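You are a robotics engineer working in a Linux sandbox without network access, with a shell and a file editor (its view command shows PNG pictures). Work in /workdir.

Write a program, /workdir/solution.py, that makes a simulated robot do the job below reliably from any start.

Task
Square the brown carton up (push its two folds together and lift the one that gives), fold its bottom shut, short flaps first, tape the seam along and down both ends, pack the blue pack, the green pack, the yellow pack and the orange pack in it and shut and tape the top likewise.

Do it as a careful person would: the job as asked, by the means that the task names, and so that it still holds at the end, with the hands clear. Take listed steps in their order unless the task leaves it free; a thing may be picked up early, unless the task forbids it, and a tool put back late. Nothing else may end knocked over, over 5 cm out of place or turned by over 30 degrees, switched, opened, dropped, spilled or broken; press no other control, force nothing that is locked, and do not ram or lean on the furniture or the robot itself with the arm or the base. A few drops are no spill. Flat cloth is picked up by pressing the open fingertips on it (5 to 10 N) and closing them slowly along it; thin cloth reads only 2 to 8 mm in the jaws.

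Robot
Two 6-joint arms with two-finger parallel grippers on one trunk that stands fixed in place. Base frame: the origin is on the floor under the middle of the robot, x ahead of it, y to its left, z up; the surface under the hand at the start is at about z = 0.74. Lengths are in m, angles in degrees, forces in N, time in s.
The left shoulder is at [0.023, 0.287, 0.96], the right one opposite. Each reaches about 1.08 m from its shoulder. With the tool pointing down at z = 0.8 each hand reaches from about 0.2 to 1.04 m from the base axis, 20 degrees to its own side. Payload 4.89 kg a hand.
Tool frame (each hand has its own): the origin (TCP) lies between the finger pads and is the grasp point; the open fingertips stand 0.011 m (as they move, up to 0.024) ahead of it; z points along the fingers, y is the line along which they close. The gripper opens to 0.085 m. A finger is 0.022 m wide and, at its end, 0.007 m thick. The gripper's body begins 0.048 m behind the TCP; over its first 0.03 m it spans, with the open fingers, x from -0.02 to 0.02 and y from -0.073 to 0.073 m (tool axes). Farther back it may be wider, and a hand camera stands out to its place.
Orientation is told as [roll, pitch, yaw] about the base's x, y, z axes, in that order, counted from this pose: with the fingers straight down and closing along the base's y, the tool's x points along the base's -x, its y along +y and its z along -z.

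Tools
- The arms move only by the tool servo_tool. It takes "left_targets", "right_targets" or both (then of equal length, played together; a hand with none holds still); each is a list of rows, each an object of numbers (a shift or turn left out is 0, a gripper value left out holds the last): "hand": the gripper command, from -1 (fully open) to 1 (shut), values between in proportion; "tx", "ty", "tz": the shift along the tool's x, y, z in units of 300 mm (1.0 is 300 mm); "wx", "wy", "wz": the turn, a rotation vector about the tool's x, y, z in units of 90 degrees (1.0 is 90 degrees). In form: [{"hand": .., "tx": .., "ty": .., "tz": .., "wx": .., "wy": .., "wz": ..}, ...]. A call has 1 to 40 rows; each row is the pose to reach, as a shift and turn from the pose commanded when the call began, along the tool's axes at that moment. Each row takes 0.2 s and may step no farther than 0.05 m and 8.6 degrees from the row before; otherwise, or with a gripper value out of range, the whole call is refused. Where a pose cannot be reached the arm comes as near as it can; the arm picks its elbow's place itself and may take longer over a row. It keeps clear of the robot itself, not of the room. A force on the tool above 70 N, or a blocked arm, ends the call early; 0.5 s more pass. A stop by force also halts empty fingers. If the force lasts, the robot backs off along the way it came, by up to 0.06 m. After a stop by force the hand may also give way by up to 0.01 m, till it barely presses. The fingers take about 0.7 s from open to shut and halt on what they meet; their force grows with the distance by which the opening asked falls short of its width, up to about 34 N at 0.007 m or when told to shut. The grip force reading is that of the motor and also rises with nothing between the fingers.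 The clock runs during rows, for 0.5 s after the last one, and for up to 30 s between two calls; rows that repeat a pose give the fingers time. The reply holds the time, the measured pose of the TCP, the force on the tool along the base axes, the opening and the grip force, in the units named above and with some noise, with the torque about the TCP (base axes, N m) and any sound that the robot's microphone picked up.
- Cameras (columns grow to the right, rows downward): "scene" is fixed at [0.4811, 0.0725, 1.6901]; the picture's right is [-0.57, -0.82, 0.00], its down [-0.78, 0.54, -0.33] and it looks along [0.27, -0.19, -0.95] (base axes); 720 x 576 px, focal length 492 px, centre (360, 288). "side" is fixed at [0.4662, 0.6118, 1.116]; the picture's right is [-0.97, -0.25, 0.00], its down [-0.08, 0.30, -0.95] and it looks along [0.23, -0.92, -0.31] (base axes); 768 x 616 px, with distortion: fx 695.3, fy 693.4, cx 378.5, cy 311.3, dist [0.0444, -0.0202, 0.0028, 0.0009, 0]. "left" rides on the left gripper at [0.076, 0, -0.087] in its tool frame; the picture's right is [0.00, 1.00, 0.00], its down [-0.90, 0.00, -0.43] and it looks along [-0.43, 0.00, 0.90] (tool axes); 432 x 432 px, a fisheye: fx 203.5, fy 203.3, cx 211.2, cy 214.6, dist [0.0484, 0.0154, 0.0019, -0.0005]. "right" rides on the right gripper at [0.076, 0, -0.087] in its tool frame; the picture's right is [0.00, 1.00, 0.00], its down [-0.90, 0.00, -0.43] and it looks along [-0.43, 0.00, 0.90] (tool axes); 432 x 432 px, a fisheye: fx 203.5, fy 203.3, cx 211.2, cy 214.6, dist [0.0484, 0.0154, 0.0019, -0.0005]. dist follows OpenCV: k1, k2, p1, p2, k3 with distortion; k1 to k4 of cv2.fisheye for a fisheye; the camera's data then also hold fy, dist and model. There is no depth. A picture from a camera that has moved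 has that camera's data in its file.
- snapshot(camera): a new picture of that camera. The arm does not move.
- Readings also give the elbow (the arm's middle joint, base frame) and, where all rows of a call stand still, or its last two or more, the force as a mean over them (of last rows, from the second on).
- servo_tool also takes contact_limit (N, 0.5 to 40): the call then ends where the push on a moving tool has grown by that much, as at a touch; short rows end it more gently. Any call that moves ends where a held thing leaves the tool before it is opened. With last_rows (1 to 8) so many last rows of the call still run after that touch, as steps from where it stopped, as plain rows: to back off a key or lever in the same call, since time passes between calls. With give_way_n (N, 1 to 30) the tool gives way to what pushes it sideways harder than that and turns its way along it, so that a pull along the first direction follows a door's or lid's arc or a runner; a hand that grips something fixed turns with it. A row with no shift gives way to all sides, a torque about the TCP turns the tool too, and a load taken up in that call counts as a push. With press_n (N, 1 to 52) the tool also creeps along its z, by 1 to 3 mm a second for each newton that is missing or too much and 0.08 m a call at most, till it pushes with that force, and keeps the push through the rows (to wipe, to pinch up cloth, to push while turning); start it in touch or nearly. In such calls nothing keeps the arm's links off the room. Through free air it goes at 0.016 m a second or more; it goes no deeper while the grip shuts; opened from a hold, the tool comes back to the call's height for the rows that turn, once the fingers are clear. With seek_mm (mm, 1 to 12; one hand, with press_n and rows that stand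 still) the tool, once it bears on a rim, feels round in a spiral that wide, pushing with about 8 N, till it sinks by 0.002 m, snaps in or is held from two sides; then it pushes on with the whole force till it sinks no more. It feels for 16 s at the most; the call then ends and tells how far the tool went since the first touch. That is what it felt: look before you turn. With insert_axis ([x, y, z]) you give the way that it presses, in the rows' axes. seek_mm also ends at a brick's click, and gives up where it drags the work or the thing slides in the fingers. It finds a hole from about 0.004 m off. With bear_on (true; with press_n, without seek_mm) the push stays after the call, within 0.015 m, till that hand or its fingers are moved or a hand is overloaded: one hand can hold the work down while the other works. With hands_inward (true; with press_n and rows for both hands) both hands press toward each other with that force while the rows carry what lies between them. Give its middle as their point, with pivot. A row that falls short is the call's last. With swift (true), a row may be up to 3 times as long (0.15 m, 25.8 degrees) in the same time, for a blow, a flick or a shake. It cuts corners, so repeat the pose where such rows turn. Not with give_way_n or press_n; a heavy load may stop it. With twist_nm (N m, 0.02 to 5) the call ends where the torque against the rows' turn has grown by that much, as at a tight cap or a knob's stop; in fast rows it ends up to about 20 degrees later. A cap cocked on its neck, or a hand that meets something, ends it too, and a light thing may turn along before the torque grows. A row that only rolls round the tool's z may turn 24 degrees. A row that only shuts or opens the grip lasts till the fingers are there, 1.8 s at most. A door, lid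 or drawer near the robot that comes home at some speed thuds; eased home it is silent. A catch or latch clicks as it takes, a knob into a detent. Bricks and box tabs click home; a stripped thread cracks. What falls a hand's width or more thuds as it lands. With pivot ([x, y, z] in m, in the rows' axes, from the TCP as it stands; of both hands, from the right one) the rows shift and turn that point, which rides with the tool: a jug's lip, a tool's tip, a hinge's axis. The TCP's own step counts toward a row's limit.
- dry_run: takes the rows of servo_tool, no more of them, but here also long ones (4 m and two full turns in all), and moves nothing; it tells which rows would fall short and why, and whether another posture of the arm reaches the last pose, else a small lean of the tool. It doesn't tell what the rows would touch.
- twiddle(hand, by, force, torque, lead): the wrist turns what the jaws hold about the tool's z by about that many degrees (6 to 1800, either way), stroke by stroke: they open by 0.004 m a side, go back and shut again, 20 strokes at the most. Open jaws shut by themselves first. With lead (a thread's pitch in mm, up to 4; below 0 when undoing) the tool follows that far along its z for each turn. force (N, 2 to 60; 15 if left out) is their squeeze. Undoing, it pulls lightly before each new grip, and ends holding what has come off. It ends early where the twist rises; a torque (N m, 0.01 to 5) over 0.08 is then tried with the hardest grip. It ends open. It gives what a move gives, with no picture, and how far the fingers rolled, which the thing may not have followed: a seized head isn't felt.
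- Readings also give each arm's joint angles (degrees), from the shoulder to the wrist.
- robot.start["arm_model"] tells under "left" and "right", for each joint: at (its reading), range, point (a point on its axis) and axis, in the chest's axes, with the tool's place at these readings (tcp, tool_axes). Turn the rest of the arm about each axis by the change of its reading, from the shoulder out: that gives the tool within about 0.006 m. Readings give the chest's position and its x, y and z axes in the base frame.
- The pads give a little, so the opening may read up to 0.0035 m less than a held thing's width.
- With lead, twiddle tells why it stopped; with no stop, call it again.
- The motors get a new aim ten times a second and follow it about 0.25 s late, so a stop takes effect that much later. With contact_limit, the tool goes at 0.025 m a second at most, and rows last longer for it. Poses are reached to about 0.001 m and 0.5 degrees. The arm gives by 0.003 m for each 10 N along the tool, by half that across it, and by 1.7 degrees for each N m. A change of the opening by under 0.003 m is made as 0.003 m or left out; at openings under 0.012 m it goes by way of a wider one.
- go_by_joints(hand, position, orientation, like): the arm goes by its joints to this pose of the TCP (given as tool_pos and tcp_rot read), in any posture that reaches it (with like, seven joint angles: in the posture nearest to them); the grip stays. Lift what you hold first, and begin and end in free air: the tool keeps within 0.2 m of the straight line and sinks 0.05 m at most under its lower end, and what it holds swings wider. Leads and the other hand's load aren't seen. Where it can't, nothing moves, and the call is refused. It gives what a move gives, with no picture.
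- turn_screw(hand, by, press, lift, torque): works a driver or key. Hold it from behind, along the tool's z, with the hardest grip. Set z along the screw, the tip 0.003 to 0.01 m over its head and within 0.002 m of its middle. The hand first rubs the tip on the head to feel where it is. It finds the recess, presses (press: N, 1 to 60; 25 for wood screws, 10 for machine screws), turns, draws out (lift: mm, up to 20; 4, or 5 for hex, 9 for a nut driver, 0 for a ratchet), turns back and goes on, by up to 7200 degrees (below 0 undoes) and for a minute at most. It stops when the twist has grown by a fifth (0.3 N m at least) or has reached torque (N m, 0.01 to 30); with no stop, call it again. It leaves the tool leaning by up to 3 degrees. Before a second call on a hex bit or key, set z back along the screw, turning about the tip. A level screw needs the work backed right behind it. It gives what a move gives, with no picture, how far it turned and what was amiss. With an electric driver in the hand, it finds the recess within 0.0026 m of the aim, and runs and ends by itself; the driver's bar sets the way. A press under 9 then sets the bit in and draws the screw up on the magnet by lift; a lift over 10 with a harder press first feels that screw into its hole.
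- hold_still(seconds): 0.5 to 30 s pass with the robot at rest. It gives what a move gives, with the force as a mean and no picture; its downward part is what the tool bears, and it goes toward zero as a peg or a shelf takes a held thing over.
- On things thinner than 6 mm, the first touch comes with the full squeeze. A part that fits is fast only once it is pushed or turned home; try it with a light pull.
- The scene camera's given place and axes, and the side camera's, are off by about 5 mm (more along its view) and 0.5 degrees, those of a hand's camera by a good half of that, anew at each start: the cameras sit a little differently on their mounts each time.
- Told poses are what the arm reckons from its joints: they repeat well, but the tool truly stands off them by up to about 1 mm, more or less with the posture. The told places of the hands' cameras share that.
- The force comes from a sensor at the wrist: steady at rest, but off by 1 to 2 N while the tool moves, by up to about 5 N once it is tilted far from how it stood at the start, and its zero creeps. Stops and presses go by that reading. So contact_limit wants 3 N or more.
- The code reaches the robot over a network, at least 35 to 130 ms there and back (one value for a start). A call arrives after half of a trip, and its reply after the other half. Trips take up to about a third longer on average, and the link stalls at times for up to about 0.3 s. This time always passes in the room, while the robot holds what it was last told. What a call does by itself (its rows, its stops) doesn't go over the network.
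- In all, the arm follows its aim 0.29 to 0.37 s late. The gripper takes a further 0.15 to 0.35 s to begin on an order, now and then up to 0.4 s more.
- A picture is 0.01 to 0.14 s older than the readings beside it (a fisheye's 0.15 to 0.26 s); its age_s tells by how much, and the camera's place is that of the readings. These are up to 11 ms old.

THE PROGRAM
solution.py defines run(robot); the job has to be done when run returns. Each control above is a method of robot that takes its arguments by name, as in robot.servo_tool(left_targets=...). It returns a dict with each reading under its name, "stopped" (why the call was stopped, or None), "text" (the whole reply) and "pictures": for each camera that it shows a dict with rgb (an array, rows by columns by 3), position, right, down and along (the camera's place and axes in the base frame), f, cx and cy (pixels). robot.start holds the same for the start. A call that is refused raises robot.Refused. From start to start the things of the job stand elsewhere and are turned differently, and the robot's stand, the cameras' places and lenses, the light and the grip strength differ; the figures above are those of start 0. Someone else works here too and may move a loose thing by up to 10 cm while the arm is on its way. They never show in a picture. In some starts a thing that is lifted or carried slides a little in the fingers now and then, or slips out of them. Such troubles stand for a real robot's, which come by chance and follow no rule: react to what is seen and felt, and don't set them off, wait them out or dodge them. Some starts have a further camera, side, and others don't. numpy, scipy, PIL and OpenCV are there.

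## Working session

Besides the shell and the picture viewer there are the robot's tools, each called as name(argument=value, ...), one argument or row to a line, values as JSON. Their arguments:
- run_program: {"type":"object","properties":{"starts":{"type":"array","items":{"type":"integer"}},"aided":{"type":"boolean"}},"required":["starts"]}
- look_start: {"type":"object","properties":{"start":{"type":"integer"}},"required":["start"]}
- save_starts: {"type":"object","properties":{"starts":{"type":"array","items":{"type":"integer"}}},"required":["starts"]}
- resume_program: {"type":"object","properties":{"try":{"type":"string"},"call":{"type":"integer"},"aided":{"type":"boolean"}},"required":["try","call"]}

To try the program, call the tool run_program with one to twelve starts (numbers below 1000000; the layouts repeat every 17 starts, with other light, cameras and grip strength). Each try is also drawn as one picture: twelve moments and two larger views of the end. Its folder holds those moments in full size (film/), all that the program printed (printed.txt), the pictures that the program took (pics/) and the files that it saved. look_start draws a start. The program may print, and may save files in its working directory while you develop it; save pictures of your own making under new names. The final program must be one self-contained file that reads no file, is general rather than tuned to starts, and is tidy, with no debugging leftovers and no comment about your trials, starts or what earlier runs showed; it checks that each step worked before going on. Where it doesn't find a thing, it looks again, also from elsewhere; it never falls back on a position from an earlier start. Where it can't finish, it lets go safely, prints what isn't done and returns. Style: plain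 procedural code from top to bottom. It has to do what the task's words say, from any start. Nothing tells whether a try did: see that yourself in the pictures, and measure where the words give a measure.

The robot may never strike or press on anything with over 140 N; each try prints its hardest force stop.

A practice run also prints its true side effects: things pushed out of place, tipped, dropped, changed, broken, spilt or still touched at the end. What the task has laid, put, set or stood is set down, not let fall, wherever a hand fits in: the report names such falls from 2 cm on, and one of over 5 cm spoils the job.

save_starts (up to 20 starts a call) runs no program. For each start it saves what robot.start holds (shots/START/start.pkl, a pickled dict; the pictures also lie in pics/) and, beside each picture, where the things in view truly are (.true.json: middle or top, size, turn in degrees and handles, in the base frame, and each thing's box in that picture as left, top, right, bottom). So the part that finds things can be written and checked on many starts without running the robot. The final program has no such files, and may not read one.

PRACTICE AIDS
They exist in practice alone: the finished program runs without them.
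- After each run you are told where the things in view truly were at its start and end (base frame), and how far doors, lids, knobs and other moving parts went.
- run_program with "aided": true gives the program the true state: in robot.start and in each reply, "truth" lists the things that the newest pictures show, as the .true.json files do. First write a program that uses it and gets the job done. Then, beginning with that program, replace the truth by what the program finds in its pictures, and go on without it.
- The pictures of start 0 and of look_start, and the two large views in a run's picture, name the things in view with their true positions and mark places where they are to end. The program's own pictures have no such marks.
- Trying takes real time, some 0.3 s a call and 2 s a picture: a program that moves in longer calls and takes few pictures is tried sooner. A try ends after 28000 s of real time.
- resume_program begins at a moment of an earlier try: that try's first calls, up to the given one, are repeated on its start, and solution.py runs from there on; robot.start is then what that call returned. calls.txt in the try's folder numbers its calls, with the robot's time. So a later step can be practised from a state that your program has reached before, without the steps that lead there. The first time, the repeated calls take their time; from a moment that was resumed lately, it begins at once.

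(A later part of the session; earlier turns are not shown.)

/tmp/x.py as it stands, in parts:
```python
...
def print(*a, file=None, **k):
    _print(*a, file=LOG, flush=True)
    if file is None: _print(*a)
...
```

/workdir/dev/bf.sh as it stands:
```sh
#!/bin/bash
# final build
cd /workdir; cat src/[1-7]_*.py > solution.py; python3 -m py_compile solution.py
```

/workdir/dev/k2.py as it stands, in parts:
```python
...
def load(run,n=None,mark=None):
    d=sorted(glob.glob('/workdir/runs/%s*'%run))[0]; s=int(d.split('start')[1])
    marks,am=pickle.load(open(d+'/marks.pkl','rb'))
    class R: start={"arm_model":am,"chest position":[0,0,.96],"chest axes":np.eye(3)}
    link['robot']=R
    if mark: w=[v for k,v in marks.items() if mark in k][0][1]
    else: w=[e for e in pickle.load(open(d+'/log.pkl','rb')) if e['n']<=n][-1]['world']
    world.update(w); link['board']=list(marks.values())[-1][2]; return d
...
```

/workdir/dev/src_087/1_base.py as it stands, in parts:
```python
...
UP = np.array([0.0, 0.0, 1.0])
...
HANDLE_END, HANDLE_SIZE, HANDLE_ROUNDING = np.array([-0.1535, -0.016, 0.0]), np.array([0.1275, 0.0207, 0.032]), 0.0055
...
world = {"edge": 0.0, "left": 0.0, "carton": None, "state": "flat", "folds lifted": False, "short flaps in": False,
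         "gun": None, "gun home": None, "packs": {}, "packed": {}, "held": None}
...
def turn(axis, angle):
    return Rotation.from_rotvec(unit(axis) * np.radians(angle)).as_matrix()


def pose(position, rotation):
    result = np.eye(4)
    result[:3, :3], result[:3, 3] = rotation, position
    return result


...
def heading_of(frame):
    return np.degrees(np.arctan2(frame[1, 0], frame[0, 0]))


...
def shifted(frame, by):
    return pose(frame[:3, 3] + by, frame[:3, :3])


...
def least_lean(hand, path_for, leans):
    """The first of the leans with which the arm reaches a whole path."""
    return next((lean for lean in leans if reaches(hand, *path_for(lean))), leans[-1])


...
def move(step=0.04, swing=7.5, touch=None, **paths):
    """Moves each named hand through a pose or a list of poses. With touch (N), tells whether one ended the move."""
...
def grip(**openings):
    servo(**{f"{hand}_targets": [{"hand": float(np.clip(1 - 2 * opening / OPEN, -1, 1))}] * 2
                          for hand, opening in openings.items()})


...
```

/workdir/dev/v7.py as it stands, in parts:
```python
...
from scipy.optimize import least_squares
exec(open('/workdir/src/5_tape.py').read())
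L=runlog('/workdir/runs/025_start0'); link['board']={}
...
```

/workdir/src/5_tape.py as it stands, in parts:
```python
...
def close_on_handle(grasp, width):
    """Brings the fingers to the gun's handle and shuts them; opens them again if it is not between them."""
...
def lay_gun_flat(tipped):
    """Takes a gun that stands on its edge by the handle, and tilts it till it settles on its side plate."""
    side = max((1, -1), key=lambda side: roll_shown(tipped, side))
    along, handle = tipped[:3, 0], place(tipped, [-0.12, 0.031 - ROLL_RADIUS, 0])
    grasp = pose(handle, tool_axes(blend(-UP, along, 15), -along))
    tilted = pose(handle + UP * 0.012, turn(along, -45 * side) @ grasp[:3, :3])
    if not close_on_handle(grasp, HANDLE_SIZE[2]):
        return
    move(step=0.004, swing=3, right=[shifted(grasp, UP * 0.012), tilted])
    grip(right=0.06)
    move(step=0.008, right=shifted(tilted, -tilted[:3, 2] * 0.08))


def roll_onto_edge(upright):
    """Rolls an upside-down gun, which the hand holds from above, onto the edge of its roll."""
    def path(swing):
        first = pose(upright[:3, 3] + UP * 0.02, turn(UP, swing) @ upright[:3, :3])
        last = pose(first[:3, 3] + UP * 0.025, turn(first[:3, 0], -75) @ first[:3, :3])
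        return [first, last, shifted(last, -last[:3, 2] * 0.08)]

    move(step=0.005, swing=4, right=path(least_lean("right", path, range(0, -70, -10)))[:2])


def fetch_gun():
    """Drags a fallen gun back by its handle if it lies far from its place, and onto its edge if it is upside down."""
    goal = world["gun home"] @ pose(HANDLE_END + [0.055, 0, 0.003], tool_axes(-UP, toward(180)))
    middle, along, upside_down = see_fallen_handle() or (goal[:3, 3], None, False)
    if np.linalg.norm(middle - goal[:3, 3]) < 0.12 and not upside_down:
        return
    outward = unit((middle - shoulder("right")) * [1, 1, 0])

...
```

```bash
cd /workdir && cat src/2_look.py src/7_run.py; cat dev/sw.py dev/x12.py dev/x13.py dev/res2.py dev/bv.sh
```

```text
# ---------------------------------------------------------------- cameras

def sample(picture, image, points):
    """The values of an image of this picture's size where the points appear; NaN outside it."""
    axes = np.transpose([picture["right"], picture["down"], picture["along"]])
    x, y, z = ((np.reshape(points, (-1, 3)) - picture["position"]) @ axes).T
    off = np.hypot(x, y) + 1e-9
    if picture.get("model") == "fisheye":
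        angle = np.arctan2(off, z)
        scale = angle * np.polyval([*picture["dist"][::-1], 1], angle ** 2) / off
    else:
        scale = 1 / np.maximum(z, 1e-3)
    pixels = [picture["cy"] + picture.get("fy", picture["f"]) * y * scale, picture["cx"] + picture["f"] * x * scale]
    return ndimage.map_coordinates(image, pixels, order=1, cval=np.nan).reshape(np.shape(points)[:-1])


def rays(picture, pixels):
    """The directions in which the camera sees these pixels (column, row)."""
    lens = np.array([[picture["f"], 0, picture["cx"]], [0, picture.get("fy", picture["f"]), picture["cy"]], [0, 0, 1]])
    pixels = np.reshape(pixels, (-1, 1, 2)).astype(float)
    if picture.get("model") == "fisheye":
        flat = cv2.fisheye.undistortPoints(pixels, lens, np.array(picture["dist"], float))
    else:
        flat = cv2.undistortPoints(pixels, lens, None)
    return flat[:, 0] @ np.array([picture["right"], picture["down"]]) + picture["along"]


def at_height(picture, pixels, height):
    """The points at this height over the bench that appear at these pixels."""
    directions, eye = rays(picture, pixels), np.asarray(picture["position"])
    return eye + directions * (BENCH + height - eye[2]) / np.minimum(directions[:, 2:], -1e-3)


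def grid(*ranges):
    return np.stack(np.meshgrid(*ranges, indexing="ij"), axis=-1)


def with_tints(picture, camera):
    """Adds each pixel's light, whiteness, warmth and nearest tint. A camera's first picture must show the bench."""
    logs = np.log(cv2.GaussianBlur(picture["rgb"].astype(np.float32), (0, 0), 0.6) + 4)
    tint, light = logs[..., :2] - logs[..., 1:], logs.max(axis=2)
    if camera not in link["board"]:
        points = grid(np.arange(0.62, 0.95, 0.01), np.arange(-0.52, 0.0, 0.01), [BENCH]).reshape(-1, 3)
        layers = [cv2.blur(layer, (5, 5)) for layer in (*cv2.split(tint), light)]
        seen = np.column_stack([sample(picture, layer, points) for layer in layers])
        lit = seen[seen[:, 2] > np.nanpercentile(seen[:, 2], 80) - 0.5, :2]
        warmest = lit[np.argsort(lit.sum(axis=1))][int(0.7 * len(lit)):int(0.9 * len(lit))]
        link["board"][camera] = np.median(warmest, axis=0)
    tint -= link["board"][camera]
    nearest = np.argmin([np.linalg.norm(tint - np.float32(known), axis=2) for _, *known in TINTS], axis=0)
    dark = light < np.log(20)
    return {**picture, "light": light, "white": logs.min(axis=2), "warmth": np.where(dark, -0.3, tint.sum(axis=2)),
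            "tint": np.where(dark, 0, nearest)}


def coloured(picture, *names):
    return np.float32([name in names for name, *_ in TINTS])[picture["tint"]]


def find_mount(picture, hand):
    """How far a hand's camera sits off its told place (tool axes), from the dark outline of the open finger pads."""
    opening, half = reading(hand, "finger_gap"), FINGER_WIDTH / 2
    corners = np.array([[half, FINGER_THICKNESS, 0], [half, 0, 0], [-half, 0, 0], [-half, 0, -0.025]])
    points = np.linspace(corners[:-1], corners[1:], 12)[1:-1] + [0, opening / 2, fingertips(opening)]
    normals = np.cross(points - HAND_CAMERA, np.diff(corners, axis=0))
    normals /= np.linalg.norm(normals, axis=2, keepdims=True)
    points, normals = (np.concatenate([part, part * [1, -1, 1]], axis=1) for part in (points, normals))
    grey, best = picture["rgb"].mean(axis=2), np.zeros(3)
    grey = np.minimum(grey, np.percentile(grey, 65))
    for step, count in ((0.002, 10), (0.001, 4), (0.0005, 4), (0.00025, 4)):
        offsets = best + grid(*[np.arange(-count, count + 1) * step] * 3).reshape(-1, 1, 1, 3)
        outside, inside = (sample(picture, grey, place(tool_pose(hand), points + aside * normals - offsets))
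                           for aside in np.array([1, -1]) * max(step, 0.0007))
        edges = ((outside - inside) / (outside + 40)).mean(axis=1)
        best = offsets[np.argmax(np.log1p(np.maximum(edges, 0) / 0.05).sum(axis=1)), 0, 0]
    return best


def mount_offset(hand):
    return np.median(link["mounts"][hand] or [np.zeros(3)], axis=0)


def on_mount(picture, hand):
    """The picture of a hand's camera with the place where that camera really sits, as its first few pictures show."""
    if len(link["mounts"][hand]) < 5 and reading(hand, "finger_gap") > 0.06:
        link["mounts"][hand].append(find_mount(picture, hand))
    return {**picture, "position": picture["position"] + tool_pose(hand)[:3, :3] @ mount_offset(hand)}


def snapshot(camera):
    picture = link["robot"].snapshot(camera=camera)["pictures"][camera]
    return with_tints(on_mount(picture, camera) if camera in HANDS else picture, camera)


def look_at(hand, point, distance, aside=0.0):
    """A picture of a point by the hand's camera, from as nearly above it as the arm reaches."""
    outward = turn(UP, aside) @ unit((point - shoulder(hand)) * [1, 1, 0])
    for lean in range(0, 70, 10):
        target = tool_with(HAND_CAMERA + distance * np.array([-0.1, 0, 1]), point,
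                           tool_axes(blend(-UP, outward, lean), -outward))
        if reaches(hand, target):
            break
    shift, angle = gap_between(link["aim"][hand], target)
    if shift > 0.03 or angle > 12:
        travel(**{hand: target})
    return snapshot(hand)


def search(what, hand, point, distance, find):
    """Looks at the point, then from elsewhere, till find gives a frame; then looks again from above that."""
    for offset in ((0, 0, 0), (0, 0.12, 0.05), None, (0, -0.12, 0.05), (-0.12, 0, 0.05), (0.06, 0, 0.08)):
        if offset is None:
            park(hand)
        frame = find(snapshot("scene") if offset is None else look_at(hand, point + offset, distance))
        if frame is not None and (offset != (0, 0, 0) or np.linalg.norm((frame[:3, 3] - point)[:2]) > 0.05):
            closer = find(look_at(hand, frame[:3, 3], distance))
            frame = frame if closer is None else closer
        if frame is not None:
            return frame
    raise Trouble(f"the {what} is not to be seen")


# ---------------------------------------------------------------- outlines

def outline_scores(picture, layers, block, places, width, rate):
    """For each place (x, y, heading) of a block, the mean rating of the layers' steps across its outline.

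    A block is a matrix whose columns lead from its middle to three of its faces, and the height of that middle.
    """
    eye = np.asarray(picture["position"])
    spans = Rotation.from_rotvec(np.radians(places[:, 2:]) * UP).as_matrix() @ block[0]
    centres = np.column_stack([places[:, :2], np.full(len(places), BENCH + block[1])])
    eye_in_block = np.linalg.solve(spans, (eye - centres)[..., None])[..., 0]
    which, edge = np.nonzero((eye_in_block[:, None] * BLOCK_EDGES > 1).sum(axis=2) == 1)
    outward, halves = (np.einsum("nij,nj->ni", spans[which], part[edge]) for part in (BLOCK_EDGES, BLOCK_EDGES == 0))
    sight = centres[which] + outward - eye
    normals = np.cross(halves, sight / np.linalg.norm(sight, axis=1, keepdims=True))
    lengths = np.linalg.norm(normals, axis=1) + 1e-9
    normals *= (np.sign((normals * outward).sum(axis=1)) * width / lengths)[:, None]
    points = (eye + sight)[:, None] + halves[:, None] * np.linspace(-0.9, 0.9, 9 if len(places) > 3000 else 36)[:, None]
    inside, outside = points - normals[:, None], points + normals[:, None]
    steps = np.array([sample(picture, layer, inside) - sample(picture, layer, outside) for layer in layers])
    ratings = rate(np.nan_to_num(steps))
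    return np.bincount(which, ratings * lengths, len(places)) / (np.bincount(which, lengths, len(places)) + 1e-9)


def mean_step(steps):
    return np.clip(steps, -1, 1).mean(axis=(0, 2))


def sharpness(steps):
    """Rates a step of either sign that runs along each third of an edge."""
    thirds = steps.reshape(*steps.shape[:2], 3, -1).mean(axis=3)
    return np.log1p(np.linalg.norm(thirds, axis=0) / 0.05).mean(axis=1)


def fit_block(picture, layers, block, guess, reach, swing, widths, rate=mean_step):
    """Searches round the guess, coarse to fine, for the level pose in which a block's outline fits; with its score."""
    steps = np.array([1, 1, np.degrees(1 / np.linalg.norm(block[0][:2].sum(axis=1)))]) * widths[0]
    counts = np.ceil(np.array([reach, reach, swing]) / steps)
    places = [*guess[:2, 3], heading_of(guess)] + grid(*[np.arange(-n, n + 1) for n in counts]).reshape(-1, 3) * steps
    top = np.array([*guess[:2, 3], BENCH + block[1] + block[0][2, 2]])
    pixel = np.linalg.norm(top - picture["position"]) / picture["f"]
    for width in np.maximum(widths, 1.2 * pixel):
        blurred = [cv2.GaussianBlur(layer.astype(np.float32), (0, 0), 0.4 * width / pixel) for layer in layers]
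        scores = outline_scores(picture, blurred, block, places, width, rate)
        scores -= 0.04 * np.linalg.norm(places[:, :2] - guess[:2, 3], axis=1) / reach
        best = places[np.argsort(-scores)[:20]]
        steps /= 2
        places = (best[:, None] + grid(*[(-1, 0, 1)] * 3).reshape(-1, 3) * steps).reshape(-1, 3)
        places = np.unique(places.round(6), axis=0)
    return scores.max(), level_pose(*best[0], block[1])


def patches(mask, least):
    """The convex outlines (pixels) of the mask's patches with at least this many pixels."""
    mask = cv2.morphologyEx(mask.astype(np.uint8), cv2.MORPH_CLOSE, np.ones((3, 3), np.uint8))
    hulls = [cv2.convexHull(line) for line in cv2.findContours(mask, cv2.RETR_EXTERNAL, cv2.CHAIN_APPROX_NONE)[0]]
    return [hull for hull in hulls if cv2.contourArea(hull) >= least]


def centre_and_area(picture, hull, height):
    moments = cv2.moments(at_height(picture, hull, height)[:, None, :2].astype(np.float32) * 1000)
    area = max(moments["m00"], 1e-9)
    return np.array([moments["m10"] / area / 1000, moments["m01"] / area / 1000, BENCH + height]), area / 1e6


# ---------------------------------------------------------------- the job

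def withdraw(hand):
    """Backs a hand away from whatever it touches, and up."""
    here = link["aim"][hand] = tool_pose(hand)
    if here[2, 3] < 1.05:
        back = shifted(here, UP * 0.01 - here[:3, 2] * 0.025)
        if not reaches(hand, back):
            back = shifted(back, unit(shoulder(hand) - here[:3, 3]) * 0.025)
        move(step=0.015, **{hand: back})
        move(step=0.02, **{hand: raised(hand, back, 1.05)})


def let_go():
    """Puts back what a hand still holds, and parks both hands."""
    if world["held"] and "handle" in world["held"]:
        move(step=0.01, right=raised("right", tool_pose("right"), min(tool_pose("right")[2, 3] + 0.12, 1.25)))
        withdraw("left")
        park("left")
        put_gun_back()
    withdraw("left")
    withdraw("right")
    if world["held"]:
        set_down(world["held"]["from"], 0.09)
    park(*HANDS)


def attempt(title, step, *arguments):
    """Does a step, again after letting go if it has not worked; tells whether it is done."""
    for tries in range(6):
        try:
            if tries:
                let_go()
            step(*arguments)
            return True
        except Trouble as trouble:
            print(f"Trying to {title}: {trouble}.")
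    return False


def shut_and_tape(before, after):
    """Folds the upper flaps and tapes them; before and after are the carton's states."""
    fold_flaps(set_for_work(after if world["short flaps in"] else before))
    box = see_carton(after)
    take_gun()
    lay_strip(box)
    rise(box[2, 3] + 0.16, "left")
    park("left")
    attempt("put the tape gun back", return_gun)
    check_tape(see_carton(after))
    world["short flaps in"] = False


def run(robot):
    link.update(robot=robot, reply=robot.start)
    steps = [("draw the hands back", let_go),
             ("find the things on the bench", survey),
             ("square the carton up", square_up),
             ("stand it bottom up", roll_over, "tube", "standing"),
             ("shut and tape its bottom", shut_and_tape, "standing", "bottom up"),
             ("lay it on its side", roll_over, "bottom up", "on its side"),
             ("stand it upright", roll_over, "on its side", "upright"),
             ("set it ready for packing", set_for_work, "upright"),
             *[(f"pack the {name} pack", pack_one, name) for name in PACKS],
             ("shut and tape its top", shut_and_tape, "upright", "closed")]
    tidying = [("let go", let_go), ("put the tape gun back", return_gun), ("take the hands clear", let_go)]
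    while steps and attempt(*steps[0]):
        steps.pop(0)
    undone = [title for title, *_ in steps] + [title for title, step in tidying if not attempt(title, step)]
    print(f"Not done: {'; '.join(undone)}." if undone else "The carton is packed, shut and taped.")
"""gun truth before/after each lay_gun_flat"""
import pickle,glob,re,sys,os,numpy as np
for d in sorted(sum((glob.glob('/workdir/runs/%s*'%a) for a in sys.argv[1:]),[])):
    if not os.path.exists(d+'/log.pkl') or not os.path.exists(d+'/moves.txt'): continue
    M=[l for l in open(d+'/moves.txt') if re.match(r'\d+ t\d+ lay_gun_flat',l)]
    if not M: continue
    L=pickle.load(open(d+'/log.pkl','rb')); N=[int(l.split()[0]) for l in M]
    for n,l in list(zip(N,M))[::2]:
        a=[e for e in L if e['n']<n and 'red tape gun' in e['truth']]; b=[e for e in L if e['n']>n and 'red tape gun' in e['truth']]
        if not a or not b: continue
        ta,tb=a[-1]['truth']['red tape gun'],b[0]['truth']['red tape gun']; h=a[-1]['world']['gun home']
        p=[np.array(eval(re.search(r' r (\[.*?\])',m)[1])) for m in (l,M[min(N.index(n)+1,len(M)-1)])]
        print(d[-12:],n,'home %.0f'%np.degrees(np.arctan2(h[1,0],h[0,0])),h[:2,3].round(2),'| yaw',ta['yaw'],'->',tb['yaw'],'tilt',ta['tilt'],'->',tb['tilt'],ta['centre'][:2],tb['centre'][:2],'handle',ta['handles'][0][:2],tb['handles'][0][:2],'leave dy %.2f'%(p[1]-p[0])[1])
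# DEV: after a slip at put-back
def see_fallen_handle(raw=see_fallen_handle):
    r = raw(); t = DEV["truth"].get("red tape gun"); _print("handle", r, t and (t["centre"], t["yaw"], t["tilt"], t.get("handles"))); return r
def experiment():
    world["held"] = None
    let_go()
    _print("home", world["gun home"][:3, 3], heading_of(world["gun home"]))
    _print("RESULT", attempt("put the tape gun back", return_gun), world["gun"][:3, 3], heading_of(world["gun"]))
    let_go()
# DEV: drops the gun during put-back, several times, and recovers
def gun_truth():
    look_at("right", np.array([*world["gun"][:2, 3], BENCH]), 0.4); t = DEV["truth"].get("red tape gun")
    return t and (t["centre"], t["yaw"], t["tilt"])
def run(robot):
    link.update(robot=robot, reply=robot.start)
    rng = np.random.default_rng(int(abs(robot.start["right_tool_pos"][0]) * 1e5) + int(robot.start["pictures"]["scene"]["rgb"].sum()))
    attempt("a", let_go); attempt("b", survey)
    flat = world["carton"]; _print("edge %.3f" % world["edge"], "home", gun_truth())
    for k in range(4):
        if not attempt("take", take_gun): return
        home = world["gun home"]; top = raised("right", home @ gun_hold(), 1.0); s = rng.uniform(-0.3, 0.8)
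        if s < 0:
            a = posture("right", top); b = posture("right", gun_at(standing_place("closed", WORK_HEADING), -0.15, 0.116, 41) @ gun_hold())
            travel(right=arm_chain("right", a + (b - a) * -s)[0])
        else:
            travel(right=top); move(step=0.025, right=between(top, home @ gun_hold(), s))
        world["held"] = None
        servo(right_targets=[{"hand": 1 - 2 * rng.uniform(0.023, 0.034) / OPEN}] * 6); grip(right=SHUT)
        world["gun"] = home; let_go(); n = DEV["n"]
        _print("drop %d s=%.2f call %d" % (k, s, n), gun_truth())
        ok = attempt("put the tape gun back", return_gun); let_go()
        _print("   ->", ok, DEV["n"] - n, "calls", gun_truth())
        if not ok: return
"""res2.py RUN n : appends a shim that restores the world logged at snapshot n and calls experiment()"""
import sys,glob,pickle,base64
d=sorted(glob.glob("/workdir/runs/%s*"%sys.argv[1]),key=len)[0]; marks,am=pickle.load(open(d+'/marks.pkl','rb')); n=int(sys.argv[2])
w=[e for e in pickle.load(open(d+'/log.pkl','rb')) if e['n']<=n][-1]['world']; bd=list(marks.values())[-1][2]; mt=(list(marks.values())[-1]+({},))[3]; mt={h:(mt[h] if isinstance(mt.get(h),list) else [mt.get(h,[0,0,0])]*5) for h in ('left','right')}
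blob=base64.b64encode(pickle.dumps((w,am,bd,mt))).decode()
open('/workdir/solution.py','a').write('''
import base64
def run(robot):
    w, am, link["board"], link["mounts"] = pickle.loads(base64.b64decode(%r)); world.update(w); DEV["n"] = %d
    robot.start.update({"arm_model": am, "chest position": [0, 0, .96], "chest axes": np.eye(3)})
    link.update(robot=robot); h_ = world["held"]; world["held"] = None; servo(left_targets=[{"tx": 0.}], right_targets=[{"tx": 0.}]); world["held"] = h_
    for h in HANDS: link["aim"][h] = tool_pose(h)
    experiment()
'''%(blob,n))
#!/bin/bash
# real vision + logging (works aided or not); extra files may override run
cd /workdir; cat src/[1-7]_*.py dev/aid.py dev/aid3.py "$@" > solution.py; python3 -m py_compile solution.py
```

```bash
cd /workdir && python3 dev/sw.py 04 05 07 08 09 2>&1 | tail -30; grep -n "def find_tipped_gun" -A48 src/3_see.py
```

```text
/044_start15 201 home 21 [ 0.83 -0.56] | yaw 9.0 -> 9.0 tilt 90 -> 90 [0.884, -0.671] [0.886, -0.671] handle [0.794, -0.685] [0.796, -0.686] leave dy 0.00
/044_start15 223 home 21 [ 0.83 -0.56] | yaw 8.0 -> 10.0 tilt 90 -> 90 [0.888, -0.673] [0.889, -0.667] handle [0.798, -0.686] [0.799, -0.683] leave dy -0.00
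/044_start15 249 home 21 [ 0.83 -0.56] | yaw 8.0 -> 10.0 tilt 90 -> 90 [0.892, -0.672] [0.893, -0.662] handle [0.802, -0.684] [0.804, -0.678] leave dy 0.01
/044_start15 273 home 21 [ 0.83 -0.56] | yaw 28.0 -> 10.0 tilt 90 -> 90 [0.881, -0.613] [0.901, -0.66] handle [0.801, -0.656] [0.812, -0.676] leave dy -0.02
/044_start15 299 home 21 [ 0.83 -0.56] | yaw 29.0 -> 10.0 tilt 90 -> 90 [0.89, -0.61] [0.91, -0.657] handle [0.81, -0.654] [0.82, -0.673] leave dy -0.03
/044_start15 327 home 21 [ 0.83 -0.56] | yaw 6.0 -> 3.0 tilt 90 -> 90 [0.914, -0.666] [0.915, -0.665] handle [0.823, -0.675] [0.825, -0.671] leave dy 0.00
/044_start15 351 home 21 [ 0.83 -0.56] | yaw 22.0 -> 40.0 tilt 90 -> 90 [0.909, -0.614] [0.888, -0.568] handle [0.825, -0.648] [0.818, -0.627] leave dy 0.02
/044_start15 377 home 21 [ 0.83 -0.56] | yaw 22.0 -> 2.0 tilt 90 -> 90 [0.917, -0.611] [0.932, -0.662] handle [0.833, -0.644] [0.841, -0.666] leave dy -0.10
/044_start15 405 home 21 [ 0.83 -0.56] | yaw 2.0 -> 2.0 tilt 90 -> 90 [0.932, -0.662] [0.932, -0.662] handle [0.841, -0.666] [0.841, -0.666] leave dy 0.00
/044_start15 427 home 21 [ 0.83 -0.56] | yaw 2.0 -> 2.0 tilt 90 -> 90 [0.932, -0.662] [0.932, -0.662] handle [0.841, -0.666] [0.841, -0.666] leave dy 0.00
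/044_start15 449 home 21 [ 0.83 -0.56] | yaw 2.0 -> 2.0 tilt 90 -> 90 [0.932, -0.662] [0.932, -0.662] handle [0.841, -0.666] [0.841, -0.666] leave dy -0.00
/044_start15 475 home 21 [ 0.83 -0.56] | yaw 2.0 -> 2.0 tilt 90 -> 90 [0.932, -0.662] [0.932, -0.662] handle [0.841, -0.666] [0.841, -0.666] leave dy -0.00
/044_start15 497 home 21 [ 0.83 -0.56] | yaw 2.0 -> 2.0 tilt 90 -> 90 [0.932, -0.662] [0.932, -0.662] handle [0.841, -0.666] [0.841, -0.666] leave dy 0.00
/044_start15 519 home 21 [ 0.83 -0.56] | yaw 2.0 -> 2.0 tilt 90 -> 90 [0.932, -0.662] [0.932, -0.662] handle [0.841, -0.666] [0.841, -0.666] leave dy 0.08
/044_start15 545 home 21 [ 0.83 -0.56] | yaw 6.0 -> 26.0 tilt 90 -> 90 [0.932, -0.651] [0.922, -0.598] handle [0.842, -0.661] [0.84, -0.637] leave dy 0.02
/044_start15 571 home 21 [ 0.83 -0.56] | yaw 7.0 -> 26.0 tilt 90 -> 90 [0.94, -0.645] [0.93, -0.594] handle [0.85, -0.657] [0.848, -0.634] leave dy 0.06
/044_start15 597 home 21 [ 0.83 -0.56] | yaw 45.0 -> 26.0 tilt 90 -> 90 [0.905, -0.55] [0.937, -0.59] handle [0.84, -0.614] [0.856, -0.63] leave dy -0.05
/045_start15 179 home 21 [ 0.83 -0.56] | yaw 33.0 -> 45.0 tilt 90 -> 0 [0.855, -0.611] [0.843, -0.598] handle [0.779, -0.66] [0.79, -0.676] leave dy 0.04
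s/075_start0 1030 home 5 [ 0.77 -0.58] | yaw 7.0 -> -25.0 tilt 90 -> 0 [0.752, -0.591] [0.757, -0.629] handle [0.659, -0.602] [0.665, -0.605] leave dy -0.06
s/077_start3 1031 home 32 [ 0.84 -0.42] | yaw 46.0 -> 15.0 tilt 90 -> 0 [0.815, -0.418] [0.833, -0.433] handle [0.75, -0.485] [0.748, -0.474] leave dy -0.05
/079_start13 1740 home 11 [ 0.76 -0.49] | yaw -64.0 -> 17.0 tilt 90 -> 90 [0.805, -0.163] [0.946, -0.155] handle [0.764, -0.079] [0.855, -0.183] leave dy 0.00
/079_start16 628 home -0 [ 0.9  -0.51] | yaw 0.0 -> -18.0 tilt 90 -> 29 [0.886, -0.531] [0.88, -0.562] handle [0.793, -0.531] [0.786, -0.549] leave dy -0.05
/080_start12 421 home -6 [ 0.77 -0.63] | yaw -6.0 -> -37.0 tilt 90 -> 0 [0.745, -0.647] [0.744, -0.671] handle [0.653, -0.637] [0.659, -0.629] leave dy -0.05
083_start146 225 home -5 [ 0.93 -0.64] | yaw -41.0 -> -68.0 tilt 90 -> 3 [0.868, -0.659] [0.853, -0.68] handle [0.798, -0.598] [0.802, -0.599] leave dy -0.03
s/084_start5 173 home -2 [ 0.91 -0.55] | yaw -39.0 -> -55.0 tilt 90 -> 2 [0.88, -0.594] [0.865, -0.615] handle [0.807, -0.536] [0.797, -0.549] leave dy -0.03
s/086_start2 171 home 33 [ 0.78 -0.44] | yaw -3.0 -> -27.0 tilt 90 -> 9 [0.792, -0.506] [0.79, -0.536] handle [0.699, -0.501] [0.699, -0.509] leave dy -0.05
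s/092_start5 185 home -2 [ 0.91 -0.55] | yaw -39.0 -> -58.0 tilt 90 -> 10 [0.877, -0.595] [0.859, -0.619] handle [0.805, -0.536] [0.795, -0.549] leave dy -0.03
/093_start12 203 home -6 [ 0.77 -0.63] | yaw -26.0 -> -55.0 tilt 90 -> 0 [0.742, -0.665] [0.732, -0.69] handle [0.658, -0.624] [0.664, -0.624] leave dy -0.04
s/093_start7 143 home 5 [ 0.93 -0.53] | yaw -26.0 -> -48.0 tilt 90 -> 0 [0.887, -0.599] [0.877, -0.621] handle [0.803, -0.558] [0.802, -0.563] leave dy -0.04
s/093_start9 246 home 29 [ 0.69 -0.52] | yaw 4.0 -> -19.0 tilt 90 -> 0 [0.684, -0.555] [0.691, -0.586] handle [0.59, -0.562] [0.597, -0.571] leave dy -0.06
106:def find_tipped_gun(picture):
107-    """A frame at the hub of a gun that stands on its edge, from its handle and the tape in line with that; or None."""
108-    for hull in patches(coloured(picture, "red"), 60):
109-        outline = at_height(picture, hull, GUN_HEIGHT)[:, :2].astype(np.float32)
110-        middle, sides, angle = cv2.minAreaRect(outline)
111-        if not (0.1 < max(sides) < 0.17 and 0.02 < min(sides) < 0.06):
112-            continue
113-        for heading in angle + 90 * (sides[1] > sides[0]) + np.array([0, 180]):
114-            hub = level_pose(*middle, heading, ROLL_RADIUS) @ pose([0.12, 0, 0], turn([1, 0, 0], 90))
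115-            top = place(hub, grid(np.linspace(-0.02, 0.02, 5), [0.04], np.linspace(-0.015, 0.015, 5)))
116-            if np.mean(sample(picture, coloured(picture, "tape", "orange"), top) > 0.5) > 0.5:
117-                return hub
118-    return None
119-
120-
121-def see_gun():
122-    def find(picture):
123-        frame = find_gun(picture)
124-        return find_tipped_gun(picture) if frame is None and world["gun home"] is not None else frame
125-
126-    world["gun"] = search("tape gun", "right", world["gun"][:3, 3], 0.3, find)
127-    return world["gun"]
128-
129-
130-def roll_shown(tipped, side):
131-    """How much of the roll and the hub of a gun on its edge shows from one side; the side plate hides them."""
132-    picture = look_at("right", place(tipped, [-0.15, 0, side * 0.18]), 0.3)
133-    face = place(tipped, grid(np.linspace(-0.03, 0.03, 13), np.linspace(-0.035, 0.02, 12), [side * GUN_HEIGHT]))
134-    return np.mean(sample(picture, picture["warmth"], face) > 0.2)
135-
136-
137-def handle_sights(picture):
138-    """The directions in which the free end of the gun's handle and its root, next to the roll, are seen; or None."""
139-    def lead(middle, axes, width, *tints):
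140-        beyond = grid(np.linspace(1.4, 4.5, 20), np.linspace(-width, width, 30)) @ axes
141-        ahead, behind = (picture["position"] + rays(picture, middle + way * beyond) for way in (1, -1))
142-        shares = [np.mean(sample(picture, coloured(picture, *tints), points) > 0.5) for points in (ahead, behind)]
143-        return np.sign(shares[0] - shares[1]) * (max(shares) > 0.01)
144-
145-    boxes = [cv2.minAreaRect(hull) for hull in patches(coloured(picture, "red"), 150)]
146-    for middle, sides, angle in sorted(boxes, key=lambda box: min(box[1]) - max(box[1])):
147-        axes = turn(UP, angle + 90 * (sides[1] > sides[0]))[:2, :2].T * (max(sides) - min(sides) / 2) / 2
148-        way = lead(middle, axes, 3, "red") or lead(middle, axes, 0.1, "tape", "orange")
149-        if max(sides) > 1.6 * min(sides) and way:
150-            return rays(picture, middle + np.outer([-way, way], axes[0]))
151-    return None
152-
153-
154-def plate_shown(picture, root, along):
```

```bash
cd /workdir && cp -r src dev/src_093 && python3 - <<'E'
p='src/5_tape.py'; s=open(p).read()
old=s[s.index('    tilted = pose(handle + UP * 0.012, turn(along, -45 * side)'):s.index('def roll_onto_edge')]
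new='''
    def path(swing):
        tilted = pose(handle + UP * 0.012, turn(UP, swing) @ turn(along, -45 * side) @ grasp[:3, :3])
        return [shifted(grasp, UP * 0.012), tilted, shifted(tilted, -tilted[:3, 2] * 0.08)]

    # As it settles, the gun swings the way it falls; so it is first turned that far past its proper heading.
    swing = heading_of(turn(UP, -heading_of(tipped)) @ world["gun home"][:3, :3]) - 20 * side
    *way, away = path(least_lean("right", path, np.linspace(swing, 0, 6)))
    if close_on_handle(grasp, HANDLE_SIZE[2]):
        move(step=0.004, swing=3, right=way)
        grip(right=0.06)
        move(step=0.008, right=away)


'''
open(p,'w').write(s.replace(old,new))
E
sed -n 15,35p src/5_tape.py; cat runs/093_start7/printed.txt | head -30; grep -n "" runs/093_start7/calls.txt | sed -n 1,5p; bash dev/bv.sh dev/x12.py && python3 dev/res2.py 093_start12 159; grep -h "drop" runs/093_start12/printed.txt runs/093_start9/printed.txt
```

```text
def lay_gun_flat(tipped):
    """Takes a gun that stands on its edge by the handle, and tilts it till it settles on its side plate."""
    side = max((1, -1), key=lambda side: roll_shown(tipped, side))
    along, handle = tipped[:3, 0], place(tipped, [-0.12, 0.031 - ROLL_RADIUS, 0])
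    grasp = pose(handle, tool_axes(blend(-UP, along, 15), -along))

    def path(swing):
        tilted = pose(handle + UP * 0.012, turn(UP, swing) @ turn(along, -45 * side) @ grasp[:3, :3])
        return [shifted(grasp, UP * 0.012), tilted, shifted(tilted, -tilted[:3, 2] * 0.08)]

    # As it settles, the gun swings the way it falls; so it is first turned that far past its proper heading.
    swing = heading_of(turn(UP, -heading_of(tipped)) @ world["gun home"][:3, :3]) - 20 * side
    *way, away = path(least_lean("right", path, np.linspace(swing, 0, 6)))
    if close_on_handle(grasp, HANDLE_SIZE[2]):
        move(step=0.004, swing=3, right=way)
        grip(right=0.06)
        move(step=0.008, right=away)


def roll_onto_edge(upright):
edge 0.700 home ([0.93, -0.534, 0.769], 4.0, 0)
drop 0 s=0.45 call 42 ([0.906, -0.548, 0.769], -2.0, 0)
Picking the tape gun up: the tape gun has slipped out of the fingers.
Trying to put the tape gun back: the tape gun is not to be seen.
   -> True 160 calls ([0.928, -0.533, 0.769], 5.0, 0)
Traceback (most recent call last):
  File "solution.py", line 1775, in run
    travel(right=top); move(step=0.025, right=between(top, home @ gun_hold(), s))
                       ~~~~^^^^^^^^^^^^^^^^^^^^^^^^^^^^^^^^^^^^^^^^^^^^^^^^^^^^^^
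  File "solution.py", line 286, in move
    reply = servo(**{f"{hand}_targets": [servo_row(link["aim"][hand], row) for row in sent[hand]] for hand in sent},
  File "solution.py", line 1687, in servo
    r = _servo(**a); DEV["n"] += 1
  File "solution.py", line 255, in servo
    raise Slip(f"the {held['name']} has slipped out of the fingers")
<run_path>.Slip: the tape gun has slipped out of the fingers
1:1 1.3 s servo_tool
2:2 2.1 s servo_tool
3:3 3.4 s servo_tool
4:4 4.2 s servo_tool
5:5 6.8 s servo_tool
drop 0 s=-0.09 call 34 ([0.699, -0.586, 0.769], -11.0, 0)
drop 1 s=0.63 call 98 ([0.748, -0.647, 0.769], 9.0, 0)
drop 2 s=-0.01 call 159 ([0.664, -0.713, 0.767], 64.0, 176)
drop 3 s=-0.12 call 255 None
drop 0 s=-0.10 call 36 ([0.722, -0.431, 0.775], 11.0, 6)
drop 1 s=0.22 call 100 ([0.692, -0.531, 0.769], 15.0, 0)
drop 2 s=-0.27 call 161 ([0.73, -0.334, 0.779], -8.0, 2)
drop 3 s=0.30 call 206 ([0.766, -0.641, 0.768], 58.0, 177)
```

resume_program(
  try="093_start12",
  call=159,
  aided=true,
)

```text
start 12: the program ran to its end; ended at 415 s after 78 calls; force stops 0; side effects: none; picture: runs/094_start12/film.png
truly, at the start (base frame, m): brown carton middle [0.741, -0.242, 0.742], turned -88.0 degrees; blue pack middle [0.645, -0.05, 0.757], turned 126.0 degrees; brown carton inside top [0.699, -0.243, 0.818], turned -88.0 degrees; green pack middle [0.749, -0.062, 0.755], turned 92.0 degrees; yellow pack middle [0.87, -0.078, 0.753], turned -127.0 degrees; orange pack middle [0.8, 0.068, 0.754], turned -160.0 degrees; brown carton back bottom flap middle [0.66, -0.394, 0.751], turned to 0.0 degrees (shut 90.0, open 0.0); brown carton front bottom flap middle [0.654, -0.245, 0.742], turned to 0.0 degrees (shut 90.0, open 0.0); brown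 carton right bottom flap middle [0.664, -0.424, 0.744], turned to -0.0 degrees (shut 90.0, open 0.0); brown carton left bottom flap middle [0.657, -0.214, 0.748], turned to 0.0 degrees (shut 90.0, open 0.0); brown carton back wall middle [0.746, -0.391, 0.751], turned to 178.0 degrees (shut 90.0, open 0.0); brown carton right wall middle [0.747, -0.422, 0.744], turned to 2.0 degrees (shut 90.0, open 0.0); brown carton left wall middle [0.74, -0.212, 0.748], turned to 2.0 degrees (shut 90.0, open 0.0); brown carton back top flap middle [0.832, -0.389, 0.751], turned to 0.0 degrees (shut 90.0, open 0.0); brown carton right top flap middle [0.829, -0.419, 0.744], turned to -0.0 degrees (shut 90.0, open 0.0); brown carton left top flap middle [0.822, -0.209, 0.748], turned to 0.0 degrees (shut 90.0, open 0.0)
truly, at the end (base frame, m): brown carton middle [0.729, -0.234, 0.742], turned -61.0 degrees; blue pack middle [0.645, -0.05, 0.757], turned 126.0 degrees; brown carton inside top [0.692, -0.254, 0.818], turned -61.0 degrees; green pack middle [0.749, -0.061, 0.755], turned 93.0 degrees; yellow pack middle [0.87, -0.078, 0.753], turned -127.0 degrees; orange pack middle [0.8, 0.068, 0.754], turned -160.0 degrees
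truly, parts that move: brown carton back bottom flap turns from 90 (shut) to 0 (open) degrees: 0 at the start, 0 to 0 on the way, 0 at the end; brown carton front bottom flap turns from 90 (shut) to 0 (open) degrees: 0 at the start, 0 to 0.1 on the way, 0.1 at the end; brown carton right bottom flap turns from 90 (shut) to 0 (open) degrees: -0 at the start, -0 to -0 on the way, -0 at the end; brown carton left bottom flap turns from 90 (shut) to 0 (open) degrees: 0 at the start, 0 to 0 on the way, 0 at the end; brown carton back wall turns from 90 (shut) to 0 (open) degrees: 178 at the start, 178 to 178 on the way, 178 at the end; brown carton right wall turns from 90 (shut) to 0 (open) degrees: 2 at the start, 2 to 2 on the way, 2 at the end; brown carton left wall turns from 90 (shut) to 0 (open) degrees: 2 at the start, 2 to 2 on the way, 2 at the end; brown carton back top flap turns from 90 (shut) to 0 (open) degrees: 0 at the start, -0.2 to 0 on the way, -0.2 at the end
home [ 0.7711 -0.6347  0.769 ] -5.918664765149015
handle (array([ 0.5986, -0.7928,  0.7709]), array([0.3991, 0.8921, 0.2118]), True) ([0.664, -0.713, 0.767], 64.0, 176, [[0.608, -0.789, 0.761]])
handle (array([ 0.6578, -0.6309,  0.7808]), array([ 0.8414, -0.4663,  0.2732]), False) ([0.74, -0.671, 0.789], -27.0, 90, [[0.656, -0.629, 0.772]])
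handle (array([ 0.6625, -0.6289,  0.7715]), array([ 0.9553, -0.2847, -0.0794]), False) ([0.751, -0.638, 0.769], -16.0, 0, [[0.656, -0.629, 0.769]])
RESULT True [ 0.7712 -0.6346  0.769 ] -6.2045397595578855
```

```bash
cd /workdir && python3 - <<'E'
import pickle
for r in ('093_start12','094_start12'):
    L=pickle.load(open(f'runs/{r}/log.pkl','rb'))
    print(r,[(e['n'],e['truth']['brown carton']['yaw']) for e in L if 'brown carton' in e['truth']])
E
bash dev/bv.sh dev/x12.py && python3 dev/res2.py 093_start9 206
```

```text
093_start12 [(5, -88.0), (7, -88.0), (9, -88.0), (12, -88.0), (14, -88.0), (17, -88.0), (19, -88.0), (25, -88.0), (28, -88.0), (36, -88.0), (38, -88.0), (40, -88.0), (42, -88.0), (44, -88.0), (46, -88.0), (48, -88.0), (50, -88.0), (52, -88.0), (54, -88.0), (56, -88.0), (58, -88.0), (64, -88.0), (67, -88.0), (69, -88.0), (75, -88.0), (80, -88.0), (82, -88.0), (88, -88.0), (91, -88.0), (100, -88.0), (102, -88.0), (104, -88.0), (106, -88.0), (108, -88.0), (110, -88.0), (112, -88.0), (114, -88.0), (116, -88.0), (118, -88.0), (120, -88.0), (126, -88.0), (129, -88.0), (131, -88.0), (137, -88.0), (142, -88.0), (144, -88.0), (150, -88.0), (153, -88.0), (161, -88.0), (163, -88.0), (165, -88.0), (167, -88.0), (169, -88.0), (181, -55.0), (183, -55.0), (185, -55.0), (187, -55.0), (189, -55.0), (191, -55.0), (193, -55.0), (195, -55.0), (197, -55.0), (208, -55.0), (210, -55.0), (212, -55.0), (214, -55.0), (216, -55.0), (222, -55.0), (225, -55.0), (227, -55.0), (233, -55.0), (238, -55.0), (240, -55.0), (246, -55.0), (249, -55.0), (257, -55.0), (259, -55.0), (261, -55.0), (263, -55.0), (265, -55.0), (267, -55.0), (269, -55.0), (271, -55.0), (273, -55.0), (275, -55.0), (277, -55.0), (279, -55.0), (281, -55.0), (284, -55.0), (286, -55.0), (288, -55.0), (290, -55.0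), (292, -55.0), (294, -55.0), (296, -55.0), (298, -55.0), (300, -55.0), (302, -55.0), (304, -55.0), (306, -55.0), (309, -55.0), (311, -55.0), (313, -55.0), (315, -55.0), (317, -55.0), (319, -55.0), (321, -55.0), (323, -55.0), (325, -55.0), (327, -55.0), (329, -55.0), (331, -55.0), (334, -55.0), (336, -55.0), (338, -55.0), (340, -55.0), (342, -55.0), (344, -55.0), (346, -55.0), (348, -55.0), (350, -55.0), (352, -55.0), (354, -55.0), (356, -55.0), (359, -55.0), (361, -55.0), (363, -55.0), (365, -55.0), (367, -55.0), (369, -55.0), (371, -55.0), (373, -55.0), (375, -55.0), (377, -55.0), (379, -55.0), (381, -55.0), (384, -55.0), (386, -55.0), (388, -55.0), (390, -55.0), (392, -55.0), (394, -55.0), (396, -55.0), (398, -55.0), (400, -55.0), (402, -55.0), (404, -55.0), (406, -55.0), (409, -55.0)]
094_start12 [(162, -88.0), (164, -88.0), (166, -88.0), (168, -88.0), (180, -61.0), (182, -61.0), (184, -61.0), (186, -61.0), (188, -61.0), (190, -61.0), (192, -61.0), (194, -61.0), (196, -61.0), (207, -61.0), (209, -61.0), (211, -61.0), (213, -61.0), (215, -61.0), (217, -61.0), (223, -61.0), (226, -61.0), (228, -61.0), (234, -61.0)]
```

resume_program(
  try="093_start9",
  call=206,
  aided=true,
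)

```text
start 9: the program ran to its end; ended at 468 s after 74 calls; force stops 0; side effects: none; picture: runs/095_start9/film.png
truly, at the start (base frame, m): brown carton middle [0.647, -0.168, 0.742], turned -80.0 degrees; blue pack middle [0.625, 0.077, 0.757], turned 120.0 degrees; brown carton inside top [0.605, -0.176, 0.818], turned -80.0 degrees; green pack middle [0.582, 0.184, 0.755], turned 174.0 degrees; yellow pack middle [0.744, 0.021, 0.753], turned 37.0 degrees; orange pack middle [0.813, 0.204, 0.754], turned 68.0 degrees; brown carton back wall middle [0.672, -0.316, 0.751], turned to 178.0 degrees (shut 90.0, open 0.0); brown carton back bottom flap middle [0.587, -0.331, 0.751], turned to 0.0 degrees (shut 90.0, open 0.0); brown carton right wall middle [0.678, -0.346, 0.744], turned to 2.0 degrees (shut 90.0, open 0.0); brown carton right bottom flap middle [0.596, -0.36, 0.744], turned to -0.0 degrees (shut 90.0, open 0.0); brown carton back top flap middle [0.757, -0.301, 0.751], turned to 0.0 degrees (shut 90.0, open 0.0); brown carton front bottom flap middle [0.561, -0.183, 0.742], turned to 0.0 degrees (shut 90.0, open 0.0); brown carton left wall middle [0.641, -0.139, 0.748], turned to 2.0 degrees (shut 90.0, open 0.0); brown carton left bottom flap middle [0.56, -0.153, 0.748], turned to 0.0 degrees (shut 90.0, open 0.0); brown carton front top flap middle [0.732, -0.153, 0.742], turned to 0.0 degrees (shut 90.0, open 0.0); brown carton left top flap middle [0.723, -0.124, 0.748], turned to 0.0 degrees (shut 90.0, open 0.0)
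truly, at the end (base frame, m): brown carton middle [0.651, -0.161, 0.742], turned -82.0 degrees; blue pack middle [0.625, 0.077, 0.757], turned 120.0 degrees; brown carton inside top [0.609, -0.167, 0.819], turned -82.0 degrees; green pack middle [0.582, 0.184, 0.755], turned 174.0 degrees; yellow pack middle [0.744, 0.021, 0.753], turned 37.0 degrees; orange pack middle [0.813, 0.204, 0.754], turned 68.0 degrees; brown carton right bottom flap middle [0.594, -0.35, 0.744], turned to 0.0 degrees (shut 90.0, open 0.0); brown carton back bottom flap middle [0.586, -0.321, 0.751], turned to 0.3 degrees (shut 90.0, open 0.0)
truly, parts that move: brown carton back wall turns from 90 (shut) to 0 (open) degrees: 178 at the start, 178 to 178 on the way, 178 at the end; brown carton back bottom flap turns from 90 (shut) to 0 (open) degrees: 0 at the start, 0 to 0.3 on the way, 0.3 at the end; brown carton right wall turns from 90 (shut) to 0 (open) degrees: 2 at the start, 2 to 2 on the way, 2 at the end; brown carton right bottom flap turns from 90 (shut) to 0 (open) degrees: -0 at the start, -0 to 0.1 on the way, 0 at the end; brown carton back top flap turns from 90 (shut) to 0 (open) degrees: 0 at the start, 0 to 0.4 on the way, 0.4 at the end; brown carton front bottom flap turns from 90 (shut) to 0 (open) degrees: 0 at the start, -0.1 to 0 on the way, -0.1 at the end; brown carton left wall turns from 90 (shut) to 0 (open) degrees: 2 at the start, 2 to 2 on the way, 2 at the end; brown carton left bottom flap turns from 90 (shut) to 0 (open) degrees: 0 at the start, 0 to 0.2 on the way, 0.2 at the end
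home [ 0.6942 -0.5168  0.769 ] 28.912418468427465
handle (array([ 0.7027, -0.7137,  0.7836]), array([0.5408, 0.8353, 0.0988]), True) ([0.766, -0.641, 0.768], 58.0, 177, [[0.702, -0.711, 0.763]])
handle (array([ 0.5936, -0.5707,  0.7837]), array([0.9589, 0.0272, 0.2824]), False) ([0.682, -0.562, 0.789], 3.0, 90, [[0.588, -0.567, 0.772]])
handle (array([ 0.5948, -0.5665,  0.7702]), array([ 0.9502,  0.3078, -0.0495]), False) ([0.675, -0.524, 0.769], 17.0, 0, [[0.59, -0.567, 0.769]])
RESULT True [ 0.6956 -0.5169  0.769 ] 29.423556932752152
```

```bash
cd /workdir && bash dev/bf.sh && awk 'length>120' solution.py | wc -l && cp solution.py dev/final_096.py && cp -r src dev/src_096 && grep -n "DEV\|truth\|open(" solution.py; wc -l solution.py
```

```text
0
1676 solution.py
```

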